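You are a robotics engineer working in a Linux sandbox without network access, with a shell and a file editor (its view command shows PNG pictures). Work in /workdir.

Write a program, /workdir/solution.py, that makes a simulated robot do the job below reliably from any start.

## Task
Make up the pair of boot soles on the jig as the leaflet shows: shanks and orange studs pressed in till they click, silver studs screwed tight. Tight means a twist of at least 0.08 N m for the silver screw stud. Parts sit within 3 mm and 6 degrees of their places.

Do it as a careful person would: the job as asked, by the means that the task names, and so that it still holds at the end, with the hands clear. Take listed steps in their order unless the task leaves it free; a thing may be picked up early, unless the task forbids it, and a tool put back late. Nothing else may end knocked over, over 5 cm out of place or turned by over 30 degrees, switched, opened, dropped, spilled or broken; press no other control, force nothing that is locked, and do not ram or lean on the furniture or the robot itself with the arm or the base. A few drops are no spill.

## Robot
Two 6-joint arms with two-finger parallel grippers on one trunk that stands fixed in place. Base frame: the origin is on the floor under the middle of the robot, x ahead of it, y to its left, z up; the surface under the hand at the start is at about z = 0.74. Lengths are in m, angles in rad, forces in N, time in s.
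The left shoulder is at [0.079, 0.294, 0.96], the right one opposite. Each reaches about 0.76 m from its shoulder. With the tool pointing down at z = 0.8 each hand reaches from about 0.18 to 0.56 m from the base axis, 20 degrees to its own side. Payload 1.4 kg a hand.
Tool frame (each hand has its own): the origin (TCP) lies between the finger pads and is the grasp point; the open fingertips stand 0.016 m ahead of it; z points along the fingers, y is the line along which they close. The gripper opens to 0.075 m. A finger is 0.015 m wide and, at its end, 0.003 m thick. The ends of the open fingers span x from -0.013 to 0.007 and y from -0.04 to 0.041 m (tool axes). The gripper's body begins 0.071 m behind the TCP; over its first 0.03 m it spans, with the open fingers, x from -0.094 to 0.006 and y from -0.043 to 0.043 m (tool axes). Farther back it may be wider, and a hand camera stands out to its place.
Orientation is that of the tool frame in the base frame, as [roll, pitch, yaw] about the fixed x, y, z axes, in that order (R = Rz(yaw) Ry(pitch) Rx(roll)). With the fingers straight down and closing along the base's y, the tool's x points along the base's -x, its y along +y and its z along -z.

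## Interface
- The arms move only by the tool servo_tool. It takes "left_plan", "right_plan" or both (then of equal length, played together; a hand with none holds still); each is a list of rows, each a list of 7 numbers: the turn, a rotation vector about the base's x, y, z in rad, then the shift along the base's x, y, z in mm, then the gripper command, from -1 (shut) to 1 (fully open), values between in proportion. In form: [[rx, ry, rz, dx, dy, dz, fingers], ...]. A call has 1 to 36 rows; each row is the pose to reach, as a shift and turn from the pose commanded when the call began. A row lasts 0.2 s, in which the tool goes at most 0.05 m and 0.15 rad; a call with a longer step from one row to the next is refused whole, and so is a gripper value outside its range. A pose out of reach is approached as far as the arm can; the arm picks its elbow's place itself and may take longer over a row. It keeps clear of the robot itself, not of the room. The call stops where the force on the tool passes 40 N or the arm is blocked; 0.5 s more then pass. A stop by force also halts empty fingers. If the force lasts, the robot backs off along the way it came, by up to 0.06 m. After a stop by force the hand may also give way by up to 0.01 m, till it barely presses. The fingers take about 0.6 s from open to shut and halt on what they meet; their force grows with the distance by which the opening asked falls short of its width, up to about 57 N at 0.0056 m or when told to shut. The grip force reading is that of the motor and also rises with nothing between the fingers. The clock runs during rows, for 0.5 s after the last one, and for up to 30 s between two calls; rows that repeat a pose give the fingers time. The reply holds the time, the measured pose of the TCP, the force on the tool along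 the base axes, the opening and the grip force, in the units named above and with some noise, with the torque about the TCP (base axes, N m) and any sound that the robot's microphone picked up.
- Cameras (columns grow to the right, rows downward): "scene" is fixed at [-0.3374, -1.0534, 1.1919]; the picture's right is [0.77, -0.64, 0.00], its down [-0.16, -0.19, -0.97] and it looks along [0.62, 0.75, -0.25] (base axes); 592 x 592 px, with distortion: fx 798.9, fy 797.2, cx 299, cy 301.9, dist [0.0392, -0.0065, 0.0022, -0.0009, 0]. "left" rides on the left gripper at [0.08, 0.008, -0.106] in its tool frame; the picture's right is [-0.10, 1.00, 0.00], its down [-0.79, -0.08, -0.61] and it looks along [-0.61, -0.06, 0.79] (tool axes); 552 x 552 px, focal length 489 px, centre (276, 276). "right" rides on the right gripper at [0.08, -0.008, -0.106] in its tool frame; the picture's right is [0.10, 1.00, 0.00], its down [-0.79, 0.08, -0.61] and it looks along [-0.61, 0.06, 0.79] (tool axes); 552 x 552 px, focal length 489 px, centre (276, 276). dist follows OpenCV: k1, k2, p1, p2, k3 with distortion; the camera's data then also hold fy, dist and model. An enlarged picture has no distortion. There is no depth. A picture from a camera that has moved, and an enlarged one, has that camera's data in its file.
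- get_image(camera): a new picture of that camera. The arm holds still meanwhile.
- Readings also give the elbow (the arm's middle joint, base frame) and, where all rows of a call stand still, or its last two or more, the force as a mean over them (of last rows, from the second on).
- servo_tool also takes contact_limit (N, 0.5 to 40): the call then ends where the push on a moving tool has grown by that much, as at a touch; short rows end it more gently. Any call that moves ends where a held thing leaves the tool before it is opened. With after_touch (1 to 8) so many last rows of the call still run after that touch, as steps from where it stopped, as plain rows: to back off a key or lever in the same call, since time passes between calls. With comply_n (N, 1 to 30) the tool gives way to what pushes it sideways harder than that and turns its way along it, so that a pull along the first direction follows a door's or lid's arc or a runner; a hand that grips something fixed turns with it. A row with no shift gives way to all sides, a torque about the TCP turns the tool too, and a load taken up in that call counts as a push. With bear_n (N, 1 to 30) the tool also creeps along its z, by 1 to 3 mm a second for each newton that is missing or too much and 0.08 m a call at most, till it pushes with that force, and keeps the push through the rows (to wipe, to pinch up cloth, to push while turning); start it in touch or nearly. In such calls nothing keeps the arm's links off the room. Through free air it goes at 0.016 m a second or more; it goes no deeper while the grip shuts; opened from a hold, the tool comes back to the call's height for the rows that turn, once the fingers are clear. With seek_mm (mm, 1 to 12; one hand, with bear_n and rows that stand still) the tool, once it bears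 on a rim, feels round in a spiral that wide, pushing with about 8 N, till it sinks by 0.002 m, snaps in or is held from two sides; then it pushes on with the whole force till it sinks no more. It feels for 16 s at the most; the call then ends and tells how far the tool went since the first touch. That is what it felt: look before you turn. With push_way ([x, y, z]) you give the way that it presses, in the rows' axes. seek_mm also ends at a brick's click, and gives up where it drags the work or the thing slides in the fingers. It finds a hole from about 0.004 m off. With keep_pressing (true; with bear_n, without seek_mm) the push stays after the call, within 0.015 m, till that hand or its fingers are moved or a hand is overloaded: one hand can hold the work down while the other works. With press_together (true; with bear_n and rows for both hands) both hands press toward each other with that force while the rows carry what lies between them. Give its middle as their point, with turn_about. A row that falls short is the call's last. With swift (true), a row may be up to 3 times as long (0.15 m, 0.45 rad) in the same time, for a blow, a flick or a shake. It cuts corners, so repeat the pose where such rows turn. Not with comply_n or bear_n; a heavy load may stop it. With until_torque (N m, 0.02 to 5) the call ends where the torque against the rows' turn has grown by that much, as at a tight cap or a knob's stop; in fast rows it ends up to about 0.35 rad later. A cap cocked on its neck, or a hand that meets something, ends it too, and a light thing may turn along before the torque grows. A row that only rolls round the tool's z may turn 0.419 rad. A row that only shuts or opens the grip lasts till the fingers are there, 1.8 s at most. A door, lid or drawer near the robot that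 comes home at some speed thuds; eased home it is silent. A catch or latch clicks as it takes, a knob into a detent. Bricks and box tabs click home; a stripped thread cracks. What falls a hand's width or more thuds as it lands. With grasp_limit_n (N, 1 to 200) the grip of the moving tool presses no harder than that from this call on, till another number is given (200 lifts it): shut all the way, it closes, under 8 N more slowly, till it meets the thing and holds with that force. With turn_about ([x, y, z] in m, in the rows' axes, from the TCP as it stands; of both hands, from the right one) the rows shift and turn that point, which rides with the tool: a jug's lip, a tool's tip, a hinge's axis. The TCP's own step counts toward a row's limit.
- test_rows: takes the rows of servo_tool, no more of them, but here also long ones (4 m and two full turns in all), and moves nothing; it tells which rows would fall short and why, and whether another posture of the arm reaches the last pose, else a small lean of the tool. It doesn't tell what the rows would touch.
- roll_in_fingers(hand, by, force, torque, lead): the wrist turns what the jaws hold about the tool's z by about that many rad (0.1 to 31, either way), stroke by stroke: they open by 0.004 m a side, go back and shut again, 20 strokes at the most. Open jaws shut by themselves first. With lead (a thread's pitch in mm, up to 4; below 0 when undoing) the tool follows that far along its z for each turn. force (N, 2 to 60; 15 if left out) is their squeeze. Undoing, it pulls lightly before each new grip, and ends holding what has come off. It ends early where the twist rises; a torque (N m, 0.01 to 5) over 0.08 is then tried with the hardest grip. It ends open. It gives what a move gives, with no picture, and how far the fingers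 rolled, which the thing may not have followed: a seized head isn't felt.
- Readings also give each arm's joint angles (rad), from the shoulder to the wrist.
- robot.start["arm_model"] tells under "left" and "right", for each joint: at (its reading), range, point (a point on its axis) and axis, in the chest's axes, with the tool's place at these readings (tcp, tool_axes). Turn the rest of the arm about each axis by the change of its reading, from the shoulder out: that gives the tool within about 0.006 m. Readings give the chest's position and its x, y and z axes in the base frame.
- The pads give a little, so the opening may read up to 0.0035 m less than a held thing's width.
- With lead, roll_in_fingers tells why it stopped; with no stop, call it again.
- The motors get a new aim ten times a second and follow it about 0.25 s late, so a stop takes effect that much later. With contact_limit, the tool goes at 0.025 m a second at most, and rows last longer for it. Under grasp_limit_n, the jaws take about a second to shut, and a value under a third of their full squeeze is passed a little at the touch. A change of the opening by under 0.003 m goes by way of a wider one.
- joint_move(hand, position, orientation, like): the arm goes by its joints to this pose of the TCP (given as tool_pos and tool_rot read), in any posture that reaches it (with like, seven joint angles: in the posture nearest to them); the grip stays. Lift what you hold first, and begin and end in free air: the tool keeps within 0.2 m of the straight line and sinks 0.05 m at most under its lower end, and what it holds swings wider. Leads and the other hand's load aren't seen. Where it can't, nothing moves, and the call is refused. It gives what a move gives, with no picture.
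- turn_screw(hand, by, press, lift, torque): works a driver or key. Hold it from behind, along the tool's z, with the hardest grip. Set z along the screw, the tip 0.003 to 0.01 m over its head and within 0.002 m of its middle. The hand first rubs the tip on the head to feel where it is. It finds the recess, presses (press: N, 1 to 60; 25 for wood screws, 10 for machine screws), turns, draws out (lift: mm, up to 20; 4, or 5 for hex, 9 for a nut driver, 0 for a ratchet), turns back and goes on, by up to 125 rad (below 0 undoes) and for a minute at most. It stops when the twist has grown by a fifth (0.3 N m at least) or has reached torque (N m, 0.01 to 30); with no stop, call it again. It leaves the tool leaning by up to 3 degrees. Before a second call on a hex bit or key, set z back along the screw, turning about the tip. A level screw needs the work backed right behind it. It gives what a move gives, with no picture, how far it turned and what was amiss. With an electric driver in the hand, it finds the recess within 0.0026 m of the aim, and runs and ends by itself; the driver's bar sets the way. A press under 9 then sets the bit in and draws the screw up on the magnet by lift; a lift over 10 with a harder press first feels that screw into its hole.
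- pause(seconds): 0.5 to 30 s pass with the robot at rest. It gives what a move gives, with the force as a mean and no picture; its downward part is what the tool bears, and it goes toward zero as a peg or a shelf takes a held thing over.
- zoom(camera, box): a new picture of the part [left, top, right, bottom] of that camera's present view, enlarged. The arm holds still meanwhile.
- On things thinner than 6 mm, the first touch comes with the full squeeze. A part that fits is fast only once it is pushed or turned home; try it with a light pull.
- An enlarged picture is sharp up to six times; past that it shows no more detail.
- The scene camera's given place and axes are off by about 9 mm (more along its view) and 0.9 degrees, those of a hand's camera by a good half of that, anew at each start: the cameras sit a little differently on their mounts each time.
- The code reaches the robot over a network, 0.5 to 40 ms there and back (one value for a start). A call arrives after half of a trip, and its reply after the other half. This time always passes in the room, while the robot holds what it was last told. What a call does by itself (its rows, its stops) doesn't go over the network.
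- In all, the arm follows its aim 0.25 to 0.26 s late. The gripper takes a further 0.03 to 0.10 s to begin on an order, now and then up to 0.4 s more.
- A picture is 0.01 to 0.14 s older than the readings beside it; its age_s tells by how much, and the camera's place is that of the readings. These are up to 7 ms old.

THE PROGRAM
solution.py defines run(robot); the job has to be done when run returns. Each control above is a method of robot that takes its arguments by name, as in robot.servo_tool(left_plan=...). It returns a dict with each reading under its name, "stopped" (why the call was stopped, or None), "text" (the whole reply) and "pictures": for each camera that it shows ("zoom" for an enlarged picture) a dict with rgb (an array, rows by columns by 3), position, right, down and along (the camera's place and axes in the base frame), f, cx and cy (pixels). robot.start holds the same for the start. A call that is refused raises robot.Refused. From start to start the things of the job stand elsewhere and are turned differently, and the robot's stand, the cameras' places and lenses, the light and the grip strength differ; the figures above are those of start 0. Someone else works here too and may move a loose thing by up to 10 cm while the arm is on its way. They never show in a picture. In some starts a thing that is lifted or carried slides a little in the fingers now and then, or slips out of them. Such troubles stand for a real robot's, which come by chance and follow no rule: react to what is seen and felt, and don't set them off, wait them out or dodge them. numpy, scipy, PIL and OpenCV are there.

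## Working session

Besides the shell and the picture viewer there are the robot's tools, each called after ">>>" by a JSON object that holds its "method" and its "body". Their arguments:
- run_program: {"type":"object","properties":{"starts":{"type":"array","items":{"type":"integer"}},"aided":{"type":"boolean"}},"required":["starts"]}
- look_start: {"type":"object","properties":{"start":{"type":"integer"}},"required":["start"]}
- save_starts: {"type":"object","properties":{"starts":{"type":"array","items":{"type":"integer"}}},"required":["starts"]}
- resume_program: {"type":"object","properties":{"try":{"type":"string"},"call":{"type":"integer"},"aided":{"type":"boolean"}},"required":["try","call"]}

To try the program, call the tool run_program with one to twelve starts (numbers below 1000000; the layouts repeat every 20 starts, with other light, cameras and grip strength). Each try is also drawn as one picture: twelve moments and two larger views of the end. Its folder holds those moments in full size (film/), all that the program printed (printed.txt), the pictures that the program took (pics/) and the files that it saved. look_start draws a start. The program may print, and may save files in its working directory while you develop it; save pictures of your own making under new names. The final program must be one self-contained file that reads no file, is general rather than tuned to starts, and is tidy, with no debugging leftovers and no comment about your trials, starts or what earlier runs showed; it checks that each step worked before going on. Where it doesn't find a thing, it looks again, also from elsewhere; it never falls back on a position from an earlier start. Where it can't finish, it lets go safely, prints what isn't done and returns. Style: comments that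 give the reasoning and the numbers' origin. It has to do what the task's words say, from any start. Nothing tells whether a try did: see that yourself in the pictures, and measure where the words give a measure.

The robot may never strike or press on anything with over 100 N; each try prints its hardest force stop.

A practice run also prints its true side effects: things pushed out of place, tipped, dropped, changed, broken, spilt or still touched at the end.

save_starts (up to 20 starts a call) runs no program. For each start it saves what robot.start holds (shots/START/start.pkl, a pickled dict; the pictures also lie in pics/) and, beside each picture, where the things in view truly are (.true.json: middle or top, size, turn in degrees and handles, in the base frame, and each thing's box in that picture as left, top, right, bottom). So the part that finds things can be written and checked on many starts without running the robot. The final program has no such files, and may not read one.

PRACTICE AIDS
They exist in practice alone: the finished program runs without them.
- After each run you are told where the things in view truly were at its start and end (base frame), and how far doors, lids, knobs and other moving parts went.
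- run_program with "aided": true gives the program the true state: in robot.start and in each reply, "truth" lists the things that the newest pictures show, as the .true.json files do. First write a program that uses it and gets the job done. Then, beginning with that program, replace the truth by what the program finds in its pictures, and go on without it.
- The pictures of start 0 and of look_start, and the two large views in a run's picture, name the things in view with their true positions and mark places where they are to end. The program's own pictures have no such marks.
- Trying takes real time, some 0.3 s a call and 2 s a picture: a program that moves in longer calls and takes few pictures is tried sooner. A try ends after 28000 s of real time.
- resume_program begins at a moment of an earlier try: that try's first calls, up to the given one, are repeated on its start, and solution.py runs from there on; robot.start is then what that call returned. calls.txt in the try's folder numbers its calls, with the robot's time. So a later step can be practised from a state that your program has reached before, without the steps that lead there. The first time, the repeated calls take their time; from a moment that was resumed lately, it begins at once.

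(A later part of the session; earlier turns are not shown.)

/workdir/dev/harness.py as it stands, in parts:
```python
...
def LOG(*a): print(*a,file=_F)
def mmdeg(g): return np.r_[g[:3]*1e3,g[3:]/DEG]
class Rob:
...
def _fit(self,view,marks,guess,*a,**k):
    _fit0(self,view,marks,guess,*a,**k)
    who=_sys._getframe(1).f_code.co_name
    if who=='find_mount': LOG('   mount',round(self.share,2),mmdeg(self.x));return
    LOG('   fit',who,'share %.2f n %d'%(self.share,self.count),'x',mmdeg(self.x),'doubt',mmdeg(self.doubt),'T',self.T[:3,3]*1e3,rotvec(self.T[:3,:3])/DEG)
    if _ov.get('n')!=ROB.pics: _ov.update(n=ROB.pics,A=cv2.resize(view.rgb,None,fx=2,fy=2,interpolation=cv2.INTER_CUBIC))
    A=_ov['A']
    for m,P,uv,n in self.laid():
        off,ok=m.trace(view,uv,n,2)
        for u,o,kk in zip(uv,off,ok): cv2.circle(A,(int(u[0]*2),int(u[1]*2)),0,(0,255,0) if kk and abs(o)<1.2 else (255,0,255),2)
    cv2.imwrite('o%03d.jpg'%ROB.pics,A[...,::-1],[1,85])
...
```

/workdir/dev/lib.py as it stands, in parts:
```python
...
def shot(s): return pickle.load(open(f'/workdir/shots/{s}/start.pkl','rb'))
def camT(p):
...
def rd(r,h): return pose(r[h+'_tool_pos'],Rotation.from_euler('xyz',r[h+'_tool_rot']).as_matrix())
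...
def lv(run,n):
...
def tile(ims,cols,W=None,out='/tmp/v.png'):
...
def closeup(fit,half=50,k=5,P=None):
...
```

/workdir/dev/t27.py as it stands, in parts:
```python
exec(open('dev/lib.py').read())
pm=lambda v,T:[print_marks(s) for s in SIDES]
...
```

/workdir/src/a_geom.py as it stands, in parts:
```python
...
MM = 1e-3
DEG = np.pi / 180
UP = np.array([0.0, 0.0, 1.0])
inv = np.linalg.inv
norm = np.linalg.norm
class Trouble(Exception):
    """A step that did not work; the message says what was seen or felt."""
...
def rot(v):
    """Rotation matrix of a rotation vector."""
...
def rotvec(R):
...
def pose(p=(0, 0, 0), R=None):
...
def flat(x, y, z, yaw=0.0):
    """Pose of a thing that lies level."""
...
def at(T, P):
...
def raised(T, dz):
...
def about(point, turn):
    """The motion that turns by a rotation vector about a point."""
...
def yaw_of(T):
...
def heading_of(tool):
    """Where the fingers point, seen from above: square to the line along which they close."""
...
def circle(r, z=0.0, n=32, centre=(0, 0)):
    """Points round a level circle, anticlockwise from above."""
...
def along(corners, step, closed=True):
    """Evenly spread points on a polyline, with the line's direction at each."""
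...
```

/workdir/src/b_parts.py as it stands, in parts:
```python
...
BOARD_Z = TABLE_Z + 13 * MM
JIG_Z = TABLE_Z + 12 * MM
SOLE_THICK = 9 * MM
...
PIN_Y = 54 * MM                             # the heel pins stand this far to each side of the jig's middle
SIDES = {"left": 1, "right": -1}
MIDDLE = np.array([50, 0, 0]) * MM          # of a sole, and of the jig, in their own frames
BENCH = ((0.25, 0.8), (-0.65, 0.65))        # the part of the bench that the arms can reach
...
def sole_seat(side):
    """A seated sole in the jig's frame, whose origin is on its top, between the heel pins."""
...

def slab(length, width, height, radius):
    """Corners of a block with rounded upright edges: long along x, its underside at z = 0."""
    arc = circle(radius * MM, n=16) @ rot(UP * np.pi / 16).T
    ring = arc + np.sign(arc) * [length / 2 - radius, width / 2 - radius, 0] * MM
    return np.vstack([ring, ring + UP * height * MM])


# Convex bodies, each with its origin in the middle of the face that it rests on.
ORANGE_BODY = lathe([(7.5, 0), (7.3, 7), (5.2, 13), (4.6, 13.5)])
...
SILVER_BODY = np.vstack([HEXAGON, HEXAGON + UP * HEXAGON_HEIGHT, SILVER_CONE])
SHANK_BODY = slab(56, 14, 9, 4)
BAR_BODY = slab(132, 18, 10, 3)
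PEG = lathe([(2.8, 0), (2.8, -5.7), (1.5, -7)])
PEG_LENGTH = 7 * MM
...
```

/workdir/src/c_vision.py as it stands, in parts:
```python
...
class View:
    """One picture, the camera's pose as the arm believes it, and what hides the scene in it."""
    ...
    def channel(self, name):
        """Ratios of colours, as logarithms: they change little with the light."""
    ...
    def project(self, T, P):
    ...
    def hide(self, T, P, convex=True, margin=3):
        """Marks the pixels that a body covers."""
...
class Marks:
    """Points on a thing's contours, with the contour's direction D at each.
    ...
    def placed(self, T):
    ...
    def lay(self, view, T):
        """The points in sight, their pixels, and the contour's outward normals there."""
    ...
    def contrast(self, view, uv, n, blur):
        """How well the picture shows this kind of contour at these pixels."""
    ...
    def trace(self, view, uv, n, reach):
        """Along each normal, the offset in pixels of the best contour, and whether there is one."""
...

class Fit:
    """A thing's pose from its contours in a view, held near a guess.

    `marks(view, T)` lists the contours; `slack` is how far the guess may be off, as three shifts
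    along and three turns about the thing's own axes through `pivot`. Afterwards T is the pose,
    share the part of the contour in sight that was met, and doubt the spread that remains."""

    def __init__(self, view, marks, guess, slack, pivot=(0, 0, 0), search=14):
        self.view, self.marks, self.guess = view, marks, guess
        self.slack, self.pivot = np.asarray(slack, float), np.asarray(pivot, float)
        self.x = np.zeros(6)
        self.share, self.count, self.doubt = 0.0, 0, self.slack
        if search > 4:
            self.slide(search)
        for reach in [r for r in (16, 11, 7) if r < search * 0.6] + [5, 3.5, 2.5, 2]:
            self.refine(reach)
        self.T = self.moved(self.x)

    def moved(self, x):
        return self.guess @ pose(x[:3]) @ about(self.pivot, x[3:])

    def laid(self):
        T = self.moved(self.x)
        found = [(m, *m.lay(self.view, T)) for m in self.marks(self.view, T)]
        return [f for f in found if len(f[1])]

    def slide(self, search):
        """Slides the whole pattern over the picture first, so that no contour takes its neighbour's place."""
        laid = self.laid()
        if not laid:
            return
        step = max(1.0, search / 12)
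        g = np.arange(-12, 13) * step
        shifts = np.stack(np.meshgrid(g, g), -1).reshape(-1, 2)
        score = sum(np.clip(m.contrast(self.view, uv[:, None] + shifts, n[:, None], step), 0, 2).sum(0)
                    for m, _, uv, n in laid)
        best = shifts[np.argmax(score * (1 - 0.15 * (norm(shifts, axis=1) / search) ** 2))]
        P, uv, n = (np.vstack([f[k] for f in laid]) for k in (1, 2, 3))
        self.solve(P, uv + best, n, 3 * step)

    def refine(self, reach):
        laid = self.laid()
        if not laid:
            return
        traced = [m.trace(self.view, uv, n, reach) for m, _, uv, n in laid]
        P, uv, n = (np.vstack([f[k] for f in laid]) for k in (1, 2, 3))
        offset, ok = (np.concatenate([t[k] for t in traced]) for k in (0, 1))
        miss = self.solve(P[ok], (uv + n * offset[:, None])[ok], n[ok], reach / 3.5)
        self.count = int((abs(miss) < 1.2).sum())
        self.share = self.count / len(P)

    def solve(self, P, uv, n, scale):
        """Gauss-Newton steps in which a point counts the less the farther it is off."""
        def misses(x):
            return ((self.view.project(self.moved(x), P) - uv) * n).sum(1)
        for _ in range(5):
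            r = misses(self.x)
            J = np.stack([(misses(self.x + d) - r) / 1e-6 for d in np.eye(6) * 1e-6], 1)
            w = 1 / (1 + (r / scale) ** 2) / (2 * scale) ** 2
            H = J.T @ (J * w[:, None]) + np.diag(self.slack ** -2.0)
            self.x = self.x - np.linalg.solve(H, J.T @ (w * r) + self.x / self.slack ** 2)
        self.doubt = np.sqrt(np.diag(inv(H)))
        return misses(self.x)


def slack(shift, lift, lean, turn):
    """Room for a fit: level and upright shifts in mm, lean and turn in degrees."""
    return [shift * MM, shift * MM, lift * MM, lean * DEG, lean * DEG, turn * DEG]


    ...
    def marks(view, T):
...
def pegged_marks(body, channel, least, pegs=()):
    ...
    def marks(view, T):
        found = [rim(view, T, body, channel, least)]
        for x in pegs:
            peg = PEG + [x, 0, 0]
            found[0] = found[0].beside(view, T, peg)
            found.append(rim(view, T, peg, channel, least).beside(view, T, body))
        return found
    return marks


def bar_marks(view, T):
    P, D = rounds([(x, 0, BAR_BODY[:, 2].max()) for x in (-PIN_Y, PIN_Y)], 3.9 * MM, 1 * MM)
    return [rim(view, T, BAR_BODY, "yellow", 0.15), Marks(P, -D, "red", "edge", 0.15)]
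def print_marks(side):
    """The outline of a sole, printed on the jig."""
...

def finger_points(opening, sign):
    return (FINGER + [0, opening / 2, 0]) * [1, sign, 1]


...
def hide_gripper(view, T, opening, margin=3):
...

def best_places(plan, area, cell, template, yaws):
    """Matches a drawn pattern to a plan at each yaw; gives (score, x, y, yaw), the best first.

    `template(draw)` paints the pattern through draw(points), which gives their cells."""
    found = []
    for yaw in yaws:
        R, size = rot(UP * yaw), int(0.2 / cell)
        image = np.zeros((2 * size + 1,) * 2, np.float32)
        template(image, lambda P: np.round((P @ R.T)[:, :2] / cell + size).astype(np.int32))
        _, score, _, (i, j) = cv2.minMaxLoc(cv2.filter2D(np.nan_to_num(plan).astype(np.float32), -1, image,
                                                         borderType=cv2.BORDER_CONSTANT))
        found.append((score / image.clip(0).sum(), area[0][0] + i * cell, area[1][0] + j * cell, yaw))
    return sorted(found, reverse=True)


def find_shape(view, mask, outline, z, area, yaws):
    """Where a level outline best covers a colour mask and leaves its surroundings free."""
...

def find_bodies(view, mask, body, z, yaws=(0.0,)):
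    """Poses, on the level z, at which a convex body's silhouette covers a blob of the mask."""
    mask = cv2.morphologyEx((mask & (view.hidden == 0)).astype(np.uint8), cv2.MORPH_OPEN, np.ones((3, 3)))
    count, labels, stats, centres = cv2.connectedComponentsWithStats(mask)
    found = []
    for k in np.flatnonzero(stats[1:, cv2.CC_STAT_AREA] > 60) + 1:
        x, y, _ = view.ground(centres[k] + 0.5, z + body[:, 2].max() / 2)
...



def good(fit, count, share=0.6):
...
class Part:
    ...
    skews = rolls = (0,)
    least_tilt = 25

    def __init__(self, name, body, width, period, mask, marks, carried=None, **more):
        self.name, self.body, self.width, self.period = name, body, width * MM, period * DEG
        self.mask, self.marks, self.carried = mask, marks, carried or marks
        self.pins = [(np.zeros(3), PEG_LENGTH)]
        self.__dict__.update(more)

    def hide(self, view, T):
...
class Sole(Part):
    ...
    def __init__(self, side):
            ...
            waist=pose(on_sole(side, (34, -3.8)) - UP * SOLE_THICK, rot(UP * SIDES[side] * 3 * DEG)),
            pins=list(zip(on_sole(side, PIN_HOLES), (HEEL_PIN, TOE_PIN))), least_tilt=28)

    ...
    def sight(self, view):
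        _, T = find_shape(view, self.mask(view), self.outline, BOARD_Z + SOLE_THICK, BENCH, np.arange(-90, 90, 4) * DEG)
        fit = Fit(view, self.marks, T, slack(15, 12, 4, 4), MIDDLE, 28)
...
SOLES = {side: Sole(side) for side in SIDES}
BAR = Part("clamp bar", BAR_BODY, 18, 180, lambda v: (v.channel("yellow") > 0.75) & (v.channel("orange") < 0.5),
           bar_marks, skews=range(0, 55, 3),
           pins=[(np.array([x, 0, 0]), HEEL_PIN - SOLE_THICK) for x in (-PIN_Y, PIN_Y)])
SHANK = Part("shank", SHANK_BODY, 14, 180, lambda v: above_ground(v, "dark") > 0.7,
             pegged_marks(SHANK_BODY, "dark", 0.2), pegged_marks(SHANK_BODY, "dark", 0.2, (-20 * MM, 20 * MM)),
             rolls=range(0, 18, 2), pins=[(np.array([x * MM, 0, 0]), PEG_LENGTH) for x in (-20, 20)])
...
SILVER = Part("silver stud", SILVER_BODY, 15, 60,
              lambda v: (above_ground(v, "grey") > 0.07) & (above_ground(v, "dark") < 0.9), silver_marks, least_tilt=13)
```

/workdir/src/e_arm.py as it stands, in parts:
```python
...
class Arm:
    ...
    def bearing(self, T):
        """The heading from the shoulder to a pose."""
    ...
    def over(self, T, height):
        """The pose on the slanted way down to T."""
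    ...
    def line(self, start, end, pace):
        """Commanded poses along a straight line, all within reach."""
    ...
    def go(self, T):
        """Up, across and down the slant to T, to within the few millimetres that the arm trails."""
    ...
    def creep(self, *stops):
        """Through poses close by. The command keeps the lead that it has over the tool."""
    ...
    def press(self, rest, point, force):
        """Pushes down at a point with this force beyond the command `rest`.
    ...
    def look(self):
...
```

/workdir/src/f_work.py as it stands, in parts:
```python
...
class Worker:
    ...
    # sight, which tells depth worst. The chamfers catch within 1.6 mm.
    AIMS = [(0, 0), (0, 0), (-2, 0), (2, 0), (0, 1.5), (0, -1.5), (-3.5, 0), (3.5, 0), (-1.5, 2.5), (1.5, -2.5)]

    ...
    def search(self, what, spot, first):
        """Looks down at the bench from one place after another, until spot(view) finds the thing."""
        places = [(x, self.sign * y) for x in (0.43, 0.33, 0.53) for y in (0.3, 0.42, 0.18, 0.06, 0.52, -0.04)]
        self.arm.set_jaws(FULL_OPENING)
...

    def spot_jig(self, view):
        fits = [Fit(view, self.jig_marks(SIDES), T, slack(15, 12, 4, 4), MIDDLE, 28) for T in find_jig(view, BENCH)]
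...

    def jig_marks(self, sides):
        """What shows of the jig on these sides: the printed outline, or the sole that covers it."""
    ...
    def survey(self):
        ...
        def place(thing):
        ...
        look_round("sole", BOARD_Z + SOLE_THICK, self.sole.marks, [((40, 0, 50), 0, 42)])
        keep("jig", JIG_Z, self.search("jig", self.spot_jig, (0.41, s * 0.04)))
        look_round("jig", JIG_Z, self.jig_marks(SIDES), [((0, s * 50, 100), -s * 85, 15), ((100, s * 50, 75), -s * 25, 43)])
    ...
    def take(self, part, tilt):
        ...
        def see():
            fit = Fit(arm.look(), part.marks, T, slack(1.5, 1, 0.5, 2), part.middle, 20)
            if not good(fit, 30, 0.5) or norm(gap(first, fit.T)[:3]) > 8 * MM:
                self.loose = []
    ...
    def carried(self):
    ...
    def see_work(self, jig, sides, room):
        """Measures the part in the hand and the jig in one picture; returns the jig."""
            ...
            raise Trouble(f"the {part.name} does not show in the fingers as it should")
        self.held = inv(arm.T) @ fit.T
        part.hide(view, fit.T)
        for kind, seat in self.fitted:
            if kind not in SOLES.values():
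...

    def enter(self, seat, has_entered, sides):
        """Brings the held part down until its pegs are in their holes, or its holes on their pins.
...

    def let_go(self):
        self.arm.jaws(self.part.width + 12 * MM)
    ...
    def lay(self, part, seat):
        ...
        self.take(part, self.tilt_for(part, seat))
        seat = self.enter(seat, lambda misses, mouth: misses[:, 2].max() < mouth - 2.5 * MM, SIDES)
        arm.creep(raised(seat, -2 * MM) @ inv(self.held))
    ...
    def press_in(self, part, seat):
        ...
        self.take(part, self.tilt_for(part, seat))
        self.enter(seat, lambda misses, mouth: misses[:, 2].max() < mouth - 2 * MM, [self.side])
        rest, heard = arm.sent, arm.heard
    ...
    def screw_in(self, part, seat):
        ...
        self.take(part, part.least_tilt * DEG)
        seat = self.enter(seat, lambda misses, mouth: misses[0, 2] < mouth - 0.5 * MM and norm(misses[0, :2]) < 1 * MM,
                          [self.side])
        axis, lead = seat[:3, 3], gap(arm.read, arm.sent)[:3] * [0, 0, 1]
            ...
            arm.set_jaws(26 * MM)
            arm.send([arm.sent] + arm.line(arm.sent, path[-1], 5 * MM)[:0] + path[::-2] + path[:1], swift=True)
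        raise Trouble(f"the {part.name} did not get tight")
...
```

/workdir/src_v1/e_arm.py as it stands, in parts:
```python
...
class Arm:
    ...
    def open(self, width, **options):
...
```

View /tmp/v.png

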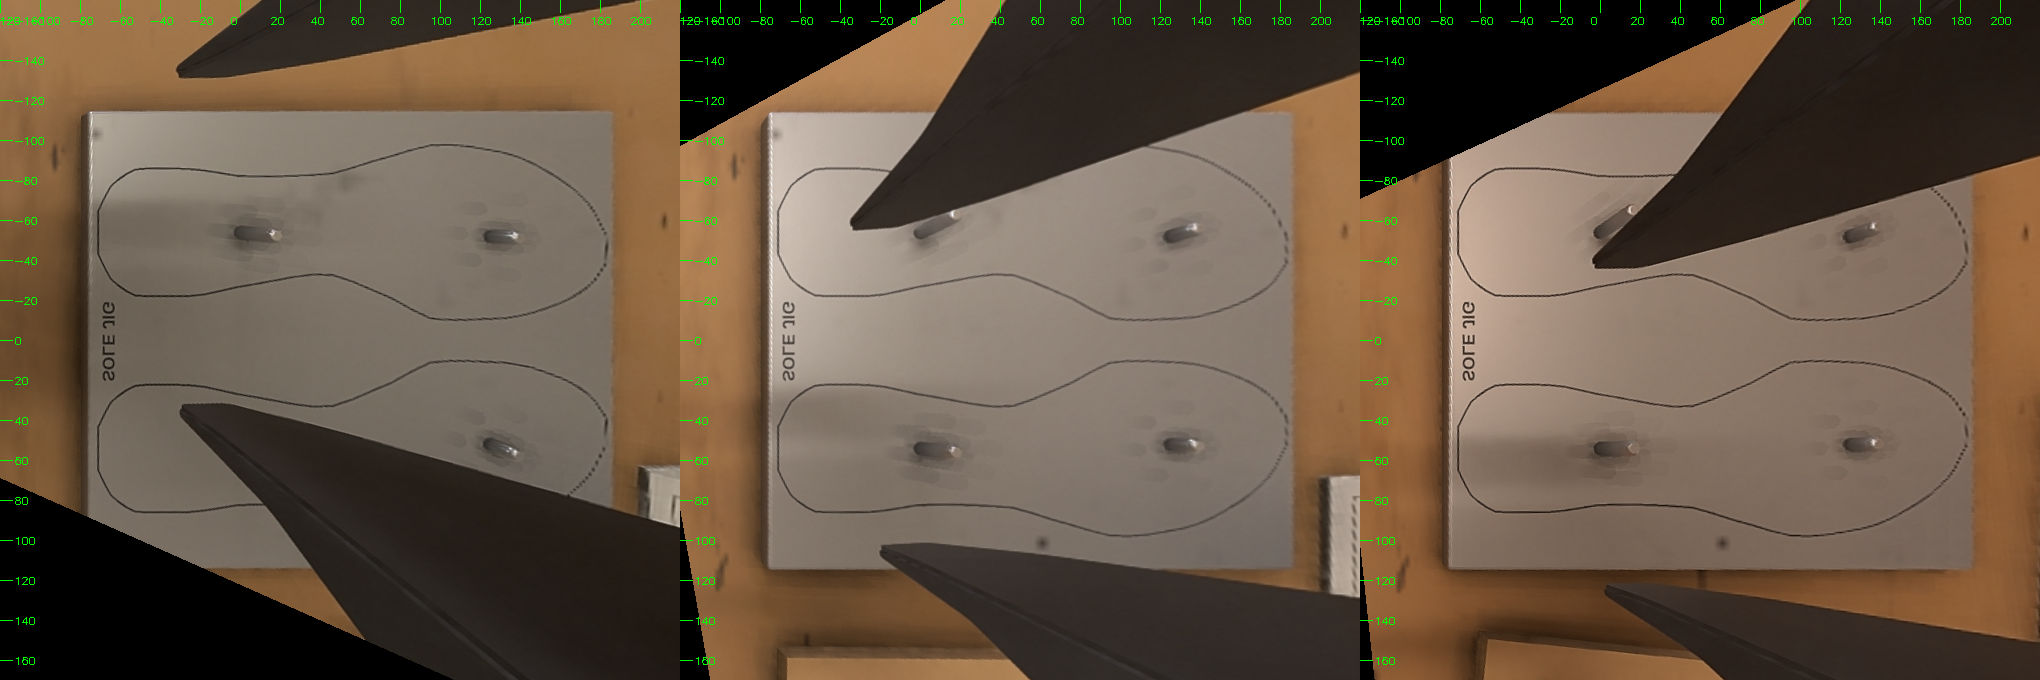

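```bash
cd /workdir && cp -r src src_v2 && python3 - <<'E'
import re
p='src/c_vision.py';s=open(p).read()
old=s[s.index('class Fit:'):s.index('def slack(')]
new='''class Fit:
    """A thing's pose from its contours in a view, held near a guess.

    `marks(view, T)` lists the contours; `slack` is how far the guess may be off, as three shifts
    along and three turns about the thing's own axes through `pivot`. Afterwards T is the pose and
    share the part of the contour in sight that was met.

    Blur makes every edge show up to a pixel inside or outside its place. On a part 60 pixels wide
    that would pass for 4 mm of depth, so each kind of edge has its swell as a further unknown."""

    def __init__(self, view, marks, guess, slack, pivot=(0, 0, 0), search=14):
        self.view, self.marks, self.guess, self.pivot = view, marks, guess, np.asarray(pivot, float)
        swells = [0.7 if m.kind == "edge" else 0.3 if m.kind == "step" else 0.05 for m in marks(view, guess)]
        self.slack = np.r_[slack, swells]
        self.x = np.zeros(len(self.slack))
        self.share, self.count, self.doubt = 0.0, 0, self.slack
        if search > 4:
            self.slide(search)
        for reach in [r for r in (16, 11, 7) if r < search * 0.6] + [5, 3.5, 2.5, 2]:
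            self.refine(reach)
        self.T = self.moved(self.x)

    def moved(self, x):
        return self.guess @ pose(x[:3]) @ about(self.pivot, x[3:6])

    def laid(self):
        """For each kind of contour in sight: it, its points, their pixels and normals, and its number."""
        T = self.moved(self.x)
        found = [(m, *m.lay(self.view, T)) for m in self.marks(self.view, T)]
        return [(*f, np.full(len(f[1]), k)) for k, f in enumerate(found) if len(f[1])]

    def slide(self, search):
        """Slides the whole pattern over the picture first, so that no contour takes its neighbour's place."""
        laid = self.laid()
        if not laid:
            return
        step = max(1.0, search / 12)
        g = np.arange(-12, 13) * step
        shifts = np.stack(np.meshgrid(g, g), -1).reshape(-1, 2)
        score = sum(np.clip(m.contrast(self.view, uv[:, None] + shifts, n[:, None], step), 0, 2).sum(0)
                    for m, _, uv, n, _ in laid)
        best = shifts[np.argmax(score * (1 - 0.15 * (norm(shifts, axis=1) / search) ** 2))]
        P, uv, n, kind = (np.concatenate([f[k] for f in laid]) for k in (1, 2, 3, 4))
        self.solve(P, uv + best, n, kind, 3 * step)

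    def refine(self, reach):
        laid = self.laid()
        if not laid:
            return
        traced = [m.trace(self.view, uv, n, reach) for m, _, uv, n, _ in laid]
        P, uv, n, kind = (np.concatenate([f[k] for f in laid]) for k in (1, 2, 3, 4))
        offset, ok = (np.concatenate([t[k] for t in traced]) for k in (0, 1))
        miss = self.solve(P[ok], (uv + n * offset[:, None])[ok], n[ok], kind[ok], reach / 3.5)
        self.count = int((abs(miss) < 1.2).sum())
        self.share = self.count / len(P)

    def solve(self, P, uv, n, kind, scale):
        """Gauss-Newton steps in which a point counts the less the farther it is off."""
        def misses(x):
            return ((self.view.project(self.moved(x), P) - uv) * n).sum(1) + x[6:][kind]
        for _ in range(5):
            r = misses(self.x)
            J = np.c_[np.stack([(misses(self.x + d) - r) / 1e-6 for d in np.eye(6, len(self.x)) * 1e-6], 1),
                      np.eye(len(self.x) - 6)[kind]]
            w = 1 / (1 + (r / scale) ** 2) / (2 * scale) ** 2
            H = J.T @ (J * w[:, None]) + np.diag(self.slack ** -2.0)
            self.x = self.x - np.linalg.solve(H, J.T @ (w * r) + self.x / self.slack ** 2)
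        self.doubt = np.sqrt(np.diag(inv(H)))
        return misses(self.x)


'''
s=s.replace(old,new)
old=s[s.index('def best_places('):s.index('def find_bodies(')]
new='''def find_shape(view, mask, outline, z, yaws):
    """The pose at which a level outline best covers a colour mask and leaves its surroundings free."""
    cell, size, found = 2 * MM, 100, []
    plan = np.nan_to_num(view.plan(mask.astype(np.float32) * 2 - 1, z, BENCH, cell)).astype(np.float32)
    for yaw in yaws:
        corners = np.round(((outline - MIDDLE) @ rot(UP * yaw).T)[:, :2] / cell + size).astype(np.int32)
        pattern = np.zeros((2 * size + 1,) * 2, np.float32)
        cv2.polylines(pattern, [corners], True, -0.7, 9)
        cv2.fillPoly(pattern, [corners], 1)
        _, score, _, (i, j) = cv2.minMaxLoc(cv2.filter2D(plan, -1, pattern, borderType=cv2.BORDER_CONSTANT))
        found.append((score, BENCH[0][0] + i * cell, BENCH[1][0] + j * cell, z, yaw))
    return flat(*max(found)[1:]) @ pose(-MIDDLE)


'''
s=s.replace(old,new)
s=s.replace("_, T = find_shape(view, self.mask(view), self.outline, BOARD_Z + SOLE_THICK, BENCH, np.arange(-90, 90, 4) * DEG)","T = find_shape(view, self.mask(view), self.outline, BOARD_Z + SOLE_THICK, np.arange(-90, 90, 4) * DEG)")
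s=s.replace('''def finger_points(''','''def sight_jig(view):
    """First the grey plate, which faces the robot give or take; then its edges; then the print."""
    T = find_shape(view, view.channel("grey") > -0.22, PLATE, JIG_Z, np.arange(-40, 41, 4) * DEG)
    edges = Marks(*along(PLATE, 4 * MM), "grey", "edge", 0.08)
    T = Fit(view, lambda *_: [edges], T, slack(15, 12, 4, 4), MIDDLE, 36).T
    prints = [print_marks(side) for side in SIDES]
    fit = Fit(view, lambda *_: prints, T, slack(8, 8, 3, 3), MIDDLE, 24)
    return fit if good(fit, 200, 0.7) else None


def finger_points(''')
s=s.replace("    return found\n\n\n\n\n","    return found\n\n\n")
open(p,'w').write(s)
p='src/b_parts.py';s=open(p).read()
s=s.replace('''SIDES = {"left"''','''PLATE = np.array([[-75, -114.5, 0], [186, -114.5, 0], [186, 114.5, 0], [-75, 114.5, 0]]) * MM      # the jig's top
SIDES = {"left"''')
open(p,'w').write(s)
for p in('dev/harness.py','dev/lib.py'):
    s=open(p).read();s=s.replace('for m,P,uv,n in','for m,P,uv,n,_ in')
    s=s.replace("def mmdeg(g): return np.r_[g[:3]*1e3,g[3:]/DEG]","def mmdeg(g): return np.r_[g[:3]*1e3,g[3:6]/DEG,g[6:]]").replace("'doubt',mmdeg(self.doubt)","'doubt',mmdeg(self.doubt[:6])")
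    open(p,'w').write(s)
E
cat > dev/t28.py <<'E'
exec(open('dev/lib.py').read())
import time
np.set_printoptions(precision=1)
for run,ns in(('019_start1',range(3,12)),('019_start0',(3,9))):
  for n in ns:
    v=lv(run,n);t=time.time();f=sight_jig(v)
    print(run,n,None if f is None else (round(f.share,2),f.count,f.T[:3,3]*1e3,rotvec(f.T[:3,:3])/DEG),round(time.time()-t,2))
for s in range(20):
    st=shot(s);o=[]
    for h in SIDES:
        p=st['pictures'][h];v=View(p,camT(p));hide_gripper(v,rd(st,h),.075,12);f=sight_jig(v);o.append(None if f is None else (round(f.share,2),f.count,f.T[:3,3]*1e3))
    print(s,o)
E
python3 dev/t28.py
```

```text
019_start1 3 (1.0, 292, array([511.5,   3.9, 756.7]), array([-2.6,  0.3,  0. ])) 0.26
019_start1 4 (0.99, 324, array([512.2,   4.2, 757.7]), array([-2.5,  0. ,  0.1])) 0.24
019_start1 5 None 0.24
019_start1 6 (0.99, 318, array([510.9,   4. , 755.1]), array([-2.5,  0.5,  0.1])) 0.24
019_start1 7 None 0.23
019_start1 8 (1.0, 243, array([514.3,   5.4, 759.1]), array([-2.4, -0.3, -0.5])) 0.25
019_start1 9 None 0.29
019_start1 10 (1.0, 204, array([514.9,   7.5, 757.7]), array([-2.2,  0.1, -0.5])) 0.23
019_start1 11 None 0.22
019_start0 3 (0.97, 345, array([497.3,  10.3, 750.8]), array([-3.2,  2.2,  3.9])) 0.24
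019_start0 9 (0.99, 276, array([504.9,  23.3, 762.4]), array([ 0.5, -1.1,  0.4])) 0.24
0 [None, None]
1 [None, None]
2 [None, None]
3 [None, None]
4 [None, None]
5 [None, None]
6 [(0.93, 258, array([512.8,  22.3, 748.3])), (0.93, 277, array([515.1,  -5.7, 745.5]))]
7 [None, (0.94, 259, array([503.5,   3.7, 747.5]))]
8 [None, (0.99, 245, array([508.6,   2.7, 746. ]))]
9 [None, (1.0, 233, array([497.6,   6.8, 745.2]))]
10 [None, (1.0, 208, array([509.7,  44.1, 760.1]))]
11 [None, None]
12 [None, None]
13 [None, (1.0, 258, array([517.7,  26.6, 752.1]))]
14 [None, None]
15 [None, (0.97, 270, array([496.9,  22.6, 751.1]))]
16 [None, None]
17 [None, None]
18 [None, (0.95, 226, array([502.9,  23.3, 761.1]))]
19 [None, (0.94, 288, array([502.7,   5.8, 723. ]))]
```

```bash
cd /workdir && cat > dev/t29.py <<'E'
exec(open('dev/lib.py').read())
np.set_printoptions(precision=1)
def jm(view,T): return [m.placed(sole_seat(s)) for s in SIDES for m in SOLES[s].marks(view,T@sole_seat(s))]
J0=flat(.5053,.0195,.7515)
def test(BARm,body,verbose=True):
  out=[]
  for n,g in((28,(498.9,11,780.3)),(29,(505.8,19.6,777.8)),(30,(505.9,19.8,773.4)),(33,(509.4,21.8,774.7)),(36,(507.6,19.7,774.5)),(39,(505.6,21.6,773.6)),(42,(506.7,20.1,773.3)),(45,(505.3,19.5,760.5)),(46,(505.3,19.5,760.5)),(47,(505.3,19.5,760.5))):
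    v=lv('019_start0',n)
    if n>43: v.hide(flat(.555,-.038,.765),SHANK_BODY,margin=12)
    f=Fit(v,BARm,flat(*np.array(g)*MM,np.pi/2),slack(3,3,2,2),search=20)
    v.hide(f.T,body)
    j=Fit(v,jm,J0,slack(3,2,1,1),MIDDLE,20)
    r=inv(j.T)@f.T
    print(n,'share %.2f'%f.share,'rel',r[:3,3]*1e3-[0,0,9],rotvec(r[:3,:3]@rot(-UP*np.pi/2))/DEG,'swell',f.x[6:],'doubt',f.doubt[:3]*1e3,'jig',j.T[:3,3]*1e3,j.x[6:])
    out.append(f)
  return out
o=test(bar_marks,BAR_BODY)
tile([closeup(o[0],90,4,np.array([[-.055,0,.005]])),closeup(o[0],60,6,np.array([[.055,0,.005]])),closeup(o[-2],90,4,np.array([[-.05,0,.005]]))],3)
print('shank')
for n,g,yaw,m in((43,(580.4,-304.1,752.5),-86,SHANK.marks),(44,(580.3,-304,752.5),-86,SHANK.marks),(45,(553,-44,783),0,SHANK.carried),(46,(553,-37.6,773),0,SHANK.carried),(47,(552,-38,767),0,SHANK.carried)):
    v=lv('019_start0',n);f=Fit(v,m,flat(*np.array(g)*MM,yaw*DEG),slack(5,5,1,2),search=20)
    print(n,'share %.2f'%f.share,f.T[:3,3]*1e3,rotvec(f.T[:3,:3])/DEG,'swell',f.x[6:],'doubt',f.doubt[:3]*1e3)
E
python3 dev/t29.py
```

```text
28 share 0.80 rel [-6.3 -7.8 19.1] [-1.1  1.3  0.2] swell [ 0.6 -0.1] doubt [0.4 0.1 0.2] jig [505.2  19.7 751.8] [-0.   0.1  0.8  0.1  0.   0.2  0.  -0.5]
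29 share 0.76 rel [ 0.3  0.9 16.8] [ 0.3 -0.6 -0.4] swell [ 0.3 -0.1] doubt [0.4 0.1 0.2] jig [505.5  19.2 751.8] [-0.   0.1  0.9  0.1  0.   0.1  0.  -0.6]
30 share 0.78 rel [ 0.   2.  12.7] [ 0.2 -0.2 -0.3] swell [ 0.4 -0.1] doubt [0.4 0.1 0.2] jig [505.9  18.6 751.4] [-0.   0.1  0.9  0.1  0.   0.2  0.  -0.5]
33 share 0.79 rel [ 3.8  3.6 14. ] [0.6 0.1 0. ] swell [ 0.3 -0.1] doubt [0.4 0.1 0.2] jig [505.6  18.8 751.5] [-0.   0.1  0.9  0.   0.   0.   0.  -0.4]
36 share 0.78 rel [ 2.2  1.  13.9] [ 0.4 -0.4 -0. ] swell [ 0.3 -0.1] doubt [0.4 0.1 0.2] jig [505.4  19.2 751.5] [-0.   0.1  0.9  0.   0.   0.1  0.  -0.4]
39 share 0.78 rel [-0.3  3.1 12.8] [ 0.1  0.  -0.3] swell [ 0.3 -0.1] doubt [0.4 0.1 0.2] jig [505.9  19.  751.6] [-0.   0.1  0.8  0.   0.   0.2  0.  -0.5]
42 share 0.78 rel [-0.3  3.  11.5] [ 0.1  0.2 -0.3] swell [ 0.3 -0.2] doubt [0.4 0.1 0.2] jig [507.1  17.7 752.6] [-0.   0.1  0.8  0.   0.   0.2  0.  -0.5]
45 share 0.75 rel [-2.1  0.3  0.9] [-0.2 -0.1 -0. ] swell [-0.  -0.3] doubt [0.2 1.4 1.7] jig [506.   19.7 750.4] [-0.   0.1  0.8 -0.1  0.   0.2  1.1  0.2]
46 share 0.84 rel [ 0.3  0.1 -1.7] [ 0.1 -1.5  0.1] swell [-0.5 -0.9] doubt [0.2 0.8 1. ] jig [506.1  19.6 750.8] [-0.   0.2  0.8 -0.1  0.   0.   1.   0.2]
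47 share 0.83 rel [ 0.6  0.2 -1.8] [-0.2 -1.7 -0.1] swell [-0.5 -0.8] doubt [0.2 0.8 1. ] jig [506.8  18.4 750.5] [-0.   0.1  0.8 -0.2  0.  -0.   1.   0.1]
shank
43 share 0.90 [ 581.4 -306.   748. ] [ -0.4  -1.9 -86.4] swell [-1.1] doubt [1.2 0.2 1.2]
44 share 0.98 [ 580.5 -307.   748.5] [ -0.4  -1.  -86.5] swell [-0.1] doubt [1.5 0.2 1.1]
45 share 0.86 [555.3 -44.1 780.6] [-0.4 -0.7  0.3] swell [-0.2 -0.1  0. ] doubt [1.5 0.2 1.1]
46 share 0.93 [555.9 -37.7 770.2] [-0.2 -0.8 -0.4] swell [-0.1 -0.3  0. ] doubt [1.5 0.2 1.1]
47 share 0.92 [555.9 -38.2 762.9] [-0.1 -0.7 -0.6] swell [-0.1 -0.4  0. ] doubt [1.4 0.2 1. ]
```

View /tmp/v.png

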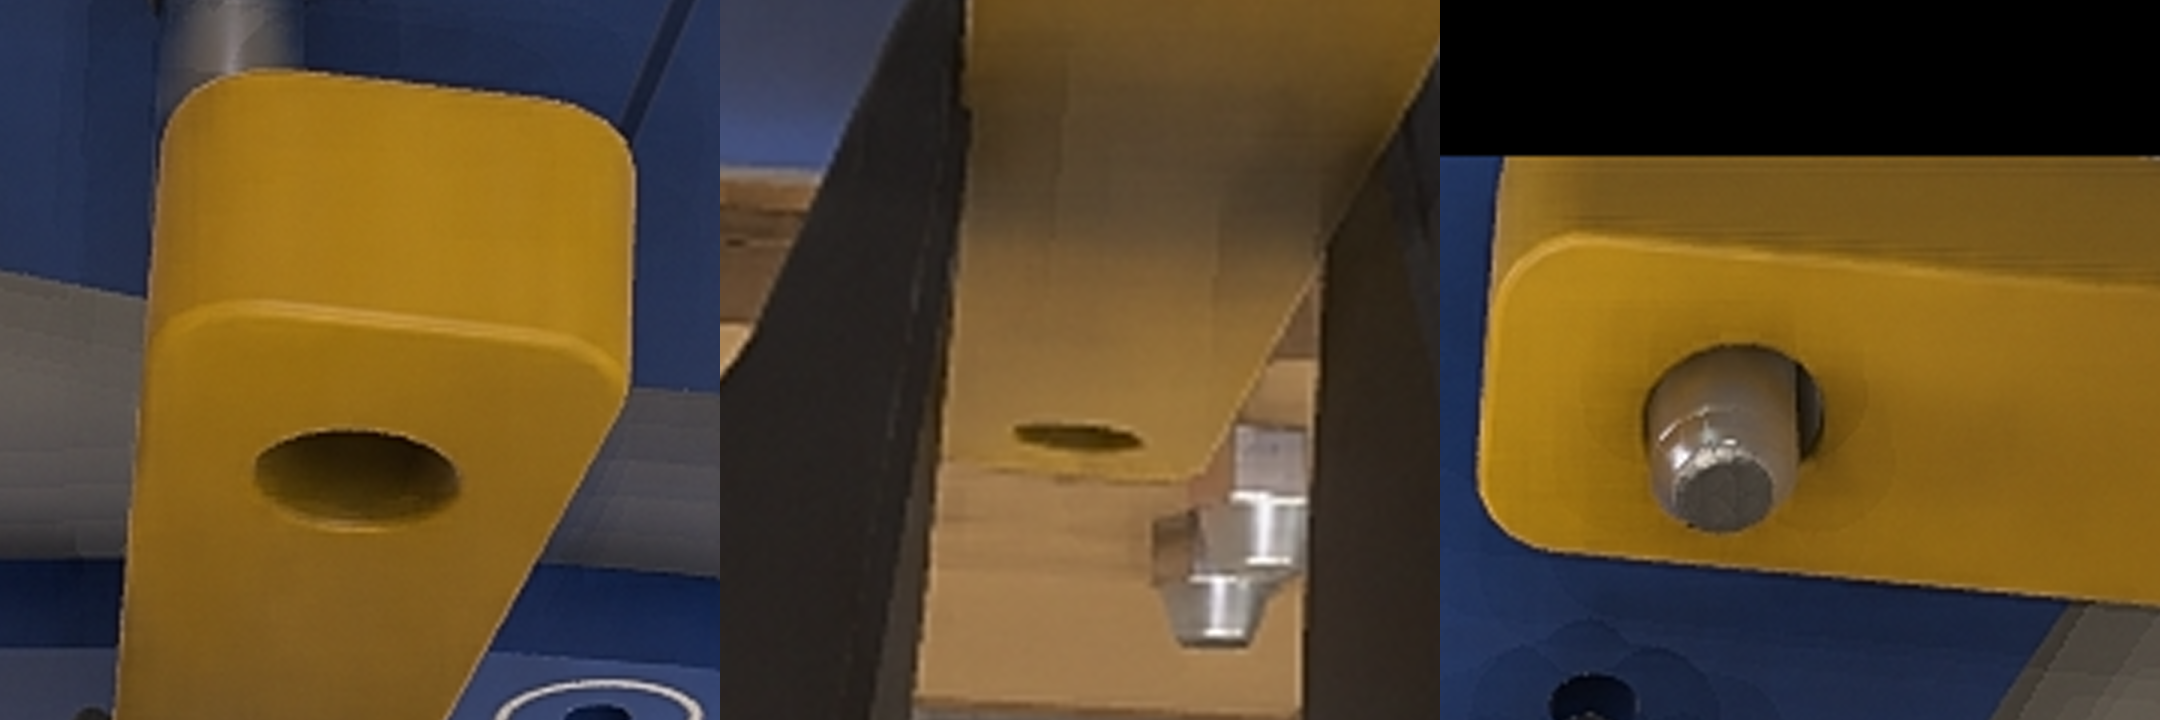

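```bash
cd /workdir && cat > dev/t30.py <<'E'
exec(open('dev/lib.py').read())
np.set_printoptions(precision=2)
def slab2(L,W,H,r,b,b0=0):
    def ring(i,z):
        arc=circle((r-i)*MM,n=32)@rot(UP*np.pi/32).T
        return arc+np.sign(arc)*[L/2-r,W/2-r,0]*MM+UP*z*MM
    return np.vstack([ring(b0,0),ring(0,b0),ring(0,H-b),ring(b,H)])
def sd(v,T,body,pts):
    uv=v.project(T,body);o=cv2.convexHull(uv.astype(np.float32),returnPoints=False)[:,0];a=uv[o];d=np.roll(a,-1,0)-a;ln=norm(d,axis=1);k=ln>1e-3
    n=np.c_[d[:,1],-d[:,0]][k]/ln[k,None];a=a[k]
    if ((a.mean(0)-a)*n).sum(1).mean()>0:n=-n
    return ((pts[:,None]-a[None])*n[None]).sum(-1).max(1)
def pts_of(f,k=0):
    m,P,uv,n,_=f.laid()[k];off,ok=m.trace(f.view,uv,n,3);return (uv+n*off[:,None])[ok]
def bundle(items,p0,ps):
    n=len(p0)
    def res(x):
        b=slab2(*x[:n]);out=[(x[:n]-p0)/ps]
        for i,(v,T,pts,sl) in enumerate(items):
            y=x[n+7*i:n+7*i+7];out+=[y/np.r_[sl,.4],(sd(v,T@pose(y[:3]*MM,rot(y[3:6]*DEG)),b,pts)-y[6])/0.7]
        return np.concatenate(out)
    r=least_squares(res,np.r_[p0,np.zeros(7*len(items))],loss='cauchy',diff_step=None,x_scale=1.0)
    C=inv(r.jac.T@r.jac);print('shape',r.x[:n],'+-',np.sqrt(np.diag(C))[:n],'cost',r.cost)
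    for i,(v,T,pts,sl) in enumerate(items): y=r.x[n+7*i:n+7*i+7];print('  ',at(T,y[:3]*MM)*1e3,y[3:],len(pts))
    return r.x[:n]
if __name__=='__main__':
  it=[]
  for n,g,yaw,z in((25,(580.4,-302.9),93.9,752.5),(43,(580.4,-304.1),-86,752.2),(44,(580.3,-304),-86,752.2),(47,(552,-38),0,767)):
    v=lv('019_start0',n);f=Fit(v,SHANK.marks if n<45 else SHANK.carried,flat(*np.array(g)*MM,z*MM,yaw*DEG),slack(5,5,1,2),search=20)
    T=flat(*np.array(g)*MM,z*MM,yaw*DEG);it.append((v,T,pts_of(f),[5,5,.4,.3,.3,2] if n<45 else [5,5,.4,1,1,2]))
  bundle(it,np.array([56,14,9,4,.5,.1]),np.array([2,1,1,2,.5,.3]))
  it=[]
  for n,g,yaw,z in((25,(640.6,-309.1),93.8,752.5),(26,(642,-309.8),-87,752),(27,(642,-309.8),-87,752),(29,(505.8,17.6),90,779.8),(42,(506.7,17.7),90,775.5),(46,(506.1,19.6),90,759.8),(47,(506.8,18.4),90,759.5)):
    v=lv('019_start0',n)
    if n>43: v.hide(flat(.555,-.038,.765),SHANK_BODY,margin=12)
    T=flat(*np.array(g)*MM,z*MM,yaw*DEG);f=Fit(v,bar_marks,T,slack(5,5,1,2),search=20)
    it.append((v,T,pts_of(f),[5,5,.5,.3,.3,2] if n<28 else [5,5,5,2,2,2] if n==29 else [.7,.7,1,1,1,1] if n==42 else [.6,.6,.3,.2,.2,.5]))
  bundle(it,np.array([132,18,10,3,.5,.1]),np.array([3,1,1,2,.5,.3]))
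E
python3 dev/t30.py; python3 - <<'E'
import json,glob
for f in sorted(glob.glob('/workdir/shots/0/pics/*.true.json'))[:1]:
    d=json.load(open(f));d=d if isinstance(d,list) else d.get('things',d)
    seen=set()
    for t in d:
        if t['name'] not in seen: seen.add(t['name']);print(t)
E
```

```text
shape [55.94 13.3   8.34  4.52  0.54  0.  ] +- [0.08 0.22 0.43 0.2  0.33 0.1 ] cost 62.67521408853881
   [ 580.25 -302.89  752.28] [-0.03  0.01 -0.01 -0.03] 82
   [ 580.63 -303.05  751.54] [ 0.23 -0.56 -0.2  -0.64] 163
   [ 579.97 -303.36  751.53] [ 0.09 -0.07 -0.27  0.38] 150
   [551.46 -38.53 766.31] [-0.12  0.23 -0.36  0.13] 69
shape [131.74  17.94   9.67   4.57   0.51  -0.04] +- [0.35 0.13 0.2  0.1  0.21 0.04] cost 63.90004857873316
   [ 640.64 -309.08  752.49] [ 0.01  0.02  0.02 -0.28] 160
   [ 641.26 -309.89  751.77] [-0.02 -0.23  0.71  0.06] 196
   [ 640.97 -308.59  752.06] [ 0.4  -0.36  0.65 -0.03] 204
   [505.79  18.23 778.68] [-0.48 -0.37 -0.22  0.01] 153
   [506.79  17.94 774.72] [ 0.47 -0.2  -0.33 -0.42] 151
   [505.41  19.72 759.75] [-0.01  0.03  0.06  0.1 ] 78
   [506.12  18.62 759.5 ] [-0.02  0.26 -0.23  0.21] 105
{'name': 'left boot sole', 'centre': [0.575, 0.362, 0.757], 'size': [0.088, 0.254, 0.009], 'yaw': -92.0, 'tilt': 0, 'foot_top_z': [0.753, 0.762], 'box': [456, 139, 550, 273]}
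{'name': 'right boot sole', 'centre': [0.552, -0.437, 0.757], 'size': [0.088, 0.254, 0.009], 'yaw': -84.0, 'tilt': 0, 'foot_top_z': [0.753, 0.762]}
{'name': 'yellow clamp bar', 'centre': [0.645, -0.313, 0.758], 'size': [0.132, 0.018, 0.01], 'yaw': -86.0, 'tilt': 0, 'foot_top_z': [0.753, 0.763]}
{'name': 'black shank', 'centre': [0.616, 0.234, 0.754], 'size': [0.014, 0.056, 0.016], 'yaw': 0.0, 'tilt': 0, 'foot_top_z': [0.746, 0.762], 'box': [316, 319, 376, 343]}
{'name': 'orange stud', 'centre': [0.521, 0.209, 0.756], 'size': [0.015, 0.015, 0.02], 'yaw': -90.0, 'tilt': 0, 'foot_top_z': [0.746, 0.766], 'box': [297, 248, 316, 269]}
{'name': 'silver screw stud', 'centre': [0.476, 0.208, 0.757], 'size': [0.015, 0.017, 0.023], 'yaw': -90.0, 'tilt': 0, 'foot_top_z': [0.746, 0.769], 'box': [288, 201, 310, 227]}
```

```bash
cd /workdir && python3 - <<'E'
p='src/b_parts.py';s=open(p).read()
old=s[s.index('def slab('):s.index('# Convex bodies')]
new='''def slab(length, width, height):
    """Corners of a block with rounded ends and a bevelled top: long along x, its underside at z = 0."""
    def ring(radius, z):
        arc = circle(radius, n=24) @ rot(UP * np.pi / 24).T
        return arc + np.sign(arc) * [length / 2 - 4.5, width / 2 - 4.5, 0] + UP * z
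    return np.vstack([ring(4.5, 0), ring(4.5, height - 0.6), ring(3.9, height)]) * MM


'''
s=s.replace(old,new).replace("slab(56, 14, 9, 4)","slab(56, 13.4, 8.6)").replace("slab(132, 18, 10, 3)","slab(132, 18, 10)")
open(p,'w').write(s)
p='src/c_vision.py';s=open(p).read()
s=s.replace('SHANK_BODY, 14, 180','SHANK_BODY, 13.4, 180').replace("    least_tilt = 25\n","    least_tilt = 25\n    pegged = True\n").replace("least_tilt=28)","least_tilt=28, pegged=False)").replace("bar_marks, skews=range(0, 55, 3),","bar_marks, skews=range(0, 55, 3), pegged=False,")
s=s.replace("        self.pins = [(np.zeros(3), PEG_LENGTH)]\n","        self.pins = [(np.zeros(3), PEG_LENGTH)]\n        self.entered = 2 * MM\n").replace("silver_marks, least_tilt=13)","silver_marks, least_tilt=13, entered=0.6 * MM)")
s=s.replace("pegged=False","pegged=False, entered=3 * MM")
open(p,'w').write(s)

p='src/f_work.py';s=open(p).read()
s=s.replace("for y in (0.3, 0.42, 0.18, 0.06, 0.52, -0.04)]","for y in (0.3, 0.4, 0.18, 0.06, -0.04)]")
old=s[s.index('    def spot_jig('):s.index('    def jig_marks(')]
s=s.replace(old,'').replace("self.spot_jig","sight_jig")
s=s.replace("AIMS = [(0, 0), (0, 0), (-2, 0), (2, 0), (0, 1.5), (0, -1.5), (-3.5, 0), (3.5, 0), (-1.5, 2.5), (1.5, -2.5)]","AIMS = [(0, 0), (1.5, 0), (-1.5, 0), (0, 1.5), (0, -1.5), (3, 0), (-3, 0)]")
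s=s.replace('''            fit = Fit(arm.look(), part.marks, T, slack(1.5, 1, 0.5, 2), part.middle, 20)
''','''            fit = Fit(arm.look(), part.marks, flat(*T[:2, 3], first[2, 3], yaw_of(T)), slack(2, 0.5, 0.3, 2), part.middle, 20)
''')
s=s.replace('''        self.held = inv(arm.T) @ fit.T
        part.hide(view, fit.T)
''','''        # A small part's size tells its distance poorly: that is kept from the grip, and later felt.
        sight = fit.T[:3, 3] - view.camera[:3, 3]
        farther = norm(self.carried()[:3, 3] - view.camera[:3, 3]) / norm(sight) - 1
        self.held = inv(arm.T) @ pose(sight * farther * part.pegged) @ fit.T
        part.hide(view, fit.T)
''')
old=s[s.index('    def enter('):s.index('    def let_go(')]
new='''    def enter(self, seat, sides):
        """Brings the held part down until its pegs are in their holes, or its holes on their pins.
        Returns the seat as last seen."""
        arm, part, jig = self.arm, self.part, self.jig
        mouths = sorted({height for _, height in part.pins}, reverse=True)

        def see():
            if part is self.sole:
                return self.see_work(self.jig, sides, slack(0.5, 0.5, 0.2, 0.2))
            return self.see_work(jig, sides, slack(3, 2, 1, 1))

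        def tool(height, beside=np.zeros(3)):
            return pose(beside) @ raised(jig @ seat, height) @ inv(self.held)

        def slide_in(mouth):
            """Resting lightly on the rim, slides to where the picture shows the hole, then to places round it."""
            nonlocal jig
            aims = [rot(UP * heading_of(arm.T)) @ [*aim, 0] * MM for aim in self.AIMS]
            for _ in range(14):
                misses = self.misses(jig @ seat)
                if misses[:, 2].max() < mouth - part.entered:
                    return True
                if norm(misses[:, :2] - aims[0][:2], axis=1).max() < 0.6 * MM:
                    aims = aims[1:] + aims[:1]
                arm.creep(tool(min(mouth, misses[:, 2].mean()) - 1.5 * MM, aims[0]))
                jig = see()

        for _ in range(3):
            # Pegs are first set down 5 mm beside their holes, where the touch tells their height exactly.
            beside = rot(UP * arm.bearing(jig @ seat)) @ [-3.5, self.sign * 3.5, 0] * MM * part.pegged
            arm.go(arm.over(tool(mouths[0], beside), 12 * MM))
            jig = see()
            if part.pegged:
                arm.creep(tool(mouths[0], beside))
                arm.press(arm.sent, self.carried()[:3, 3], 1.5)
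                jig = see()
                sight = self.carried()[:3, 3] - (arm.T @ arm.mount)[:3, 3]
                short = PEG_LENGTH - self.misses(jig @ seat)[:, 2].min()
                self.held = inv(arm.T) @ pose(sight * short / sight[2]) @ self.carried()
            else:
                arm.creep(arm.over(tool(mouths[0]), 3.5 * MM))
                jig = see()
            for mouth in mouths:
                if not part.pegged:
                    arm.creep(tool(mouth), tool(mouth - 6 * MM))
                    jig = see()
                if not slide_in(mouth):
                    break
            else:
                return jig @ seat
        raise Trouble(f"the {part.name} did not find its place")

'''
s=s.replace(old,new)
s=s.replace("self.enter(seat, lambda misses, mouth: misses[:, 2].max() < mouth - 2.5 * MM, SIDES)","self.enter(seat, SIDES)")
s=s.replace("self.enter(seat, lambda misses, mouth: misses[:, 2].max() < mouth - 2 * MM, [self.side])","self.enter(seat, [self.side])")
s=s.replace('''self.enter(seat, lambda misses, mouth: misses[0, 2] < mouth - 0.5 * MM and norm(misses[0, :2]) < 1 * MM,
                          [self.side])''','self.enter(seat, [self.side])')
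s=s.replace("[arm.sent] + arm.line(arm.sent, path[-1], 5 * MM)[:0] + path","[arm.sent] + path")
open(p,'w').write(s)
E
echo "RESUME=None;LAST=17" > dev/cfg.py; ./build.sh dev/harness.py dev/cfg.py dev/full.py
```

```text
1266 solution.py
```

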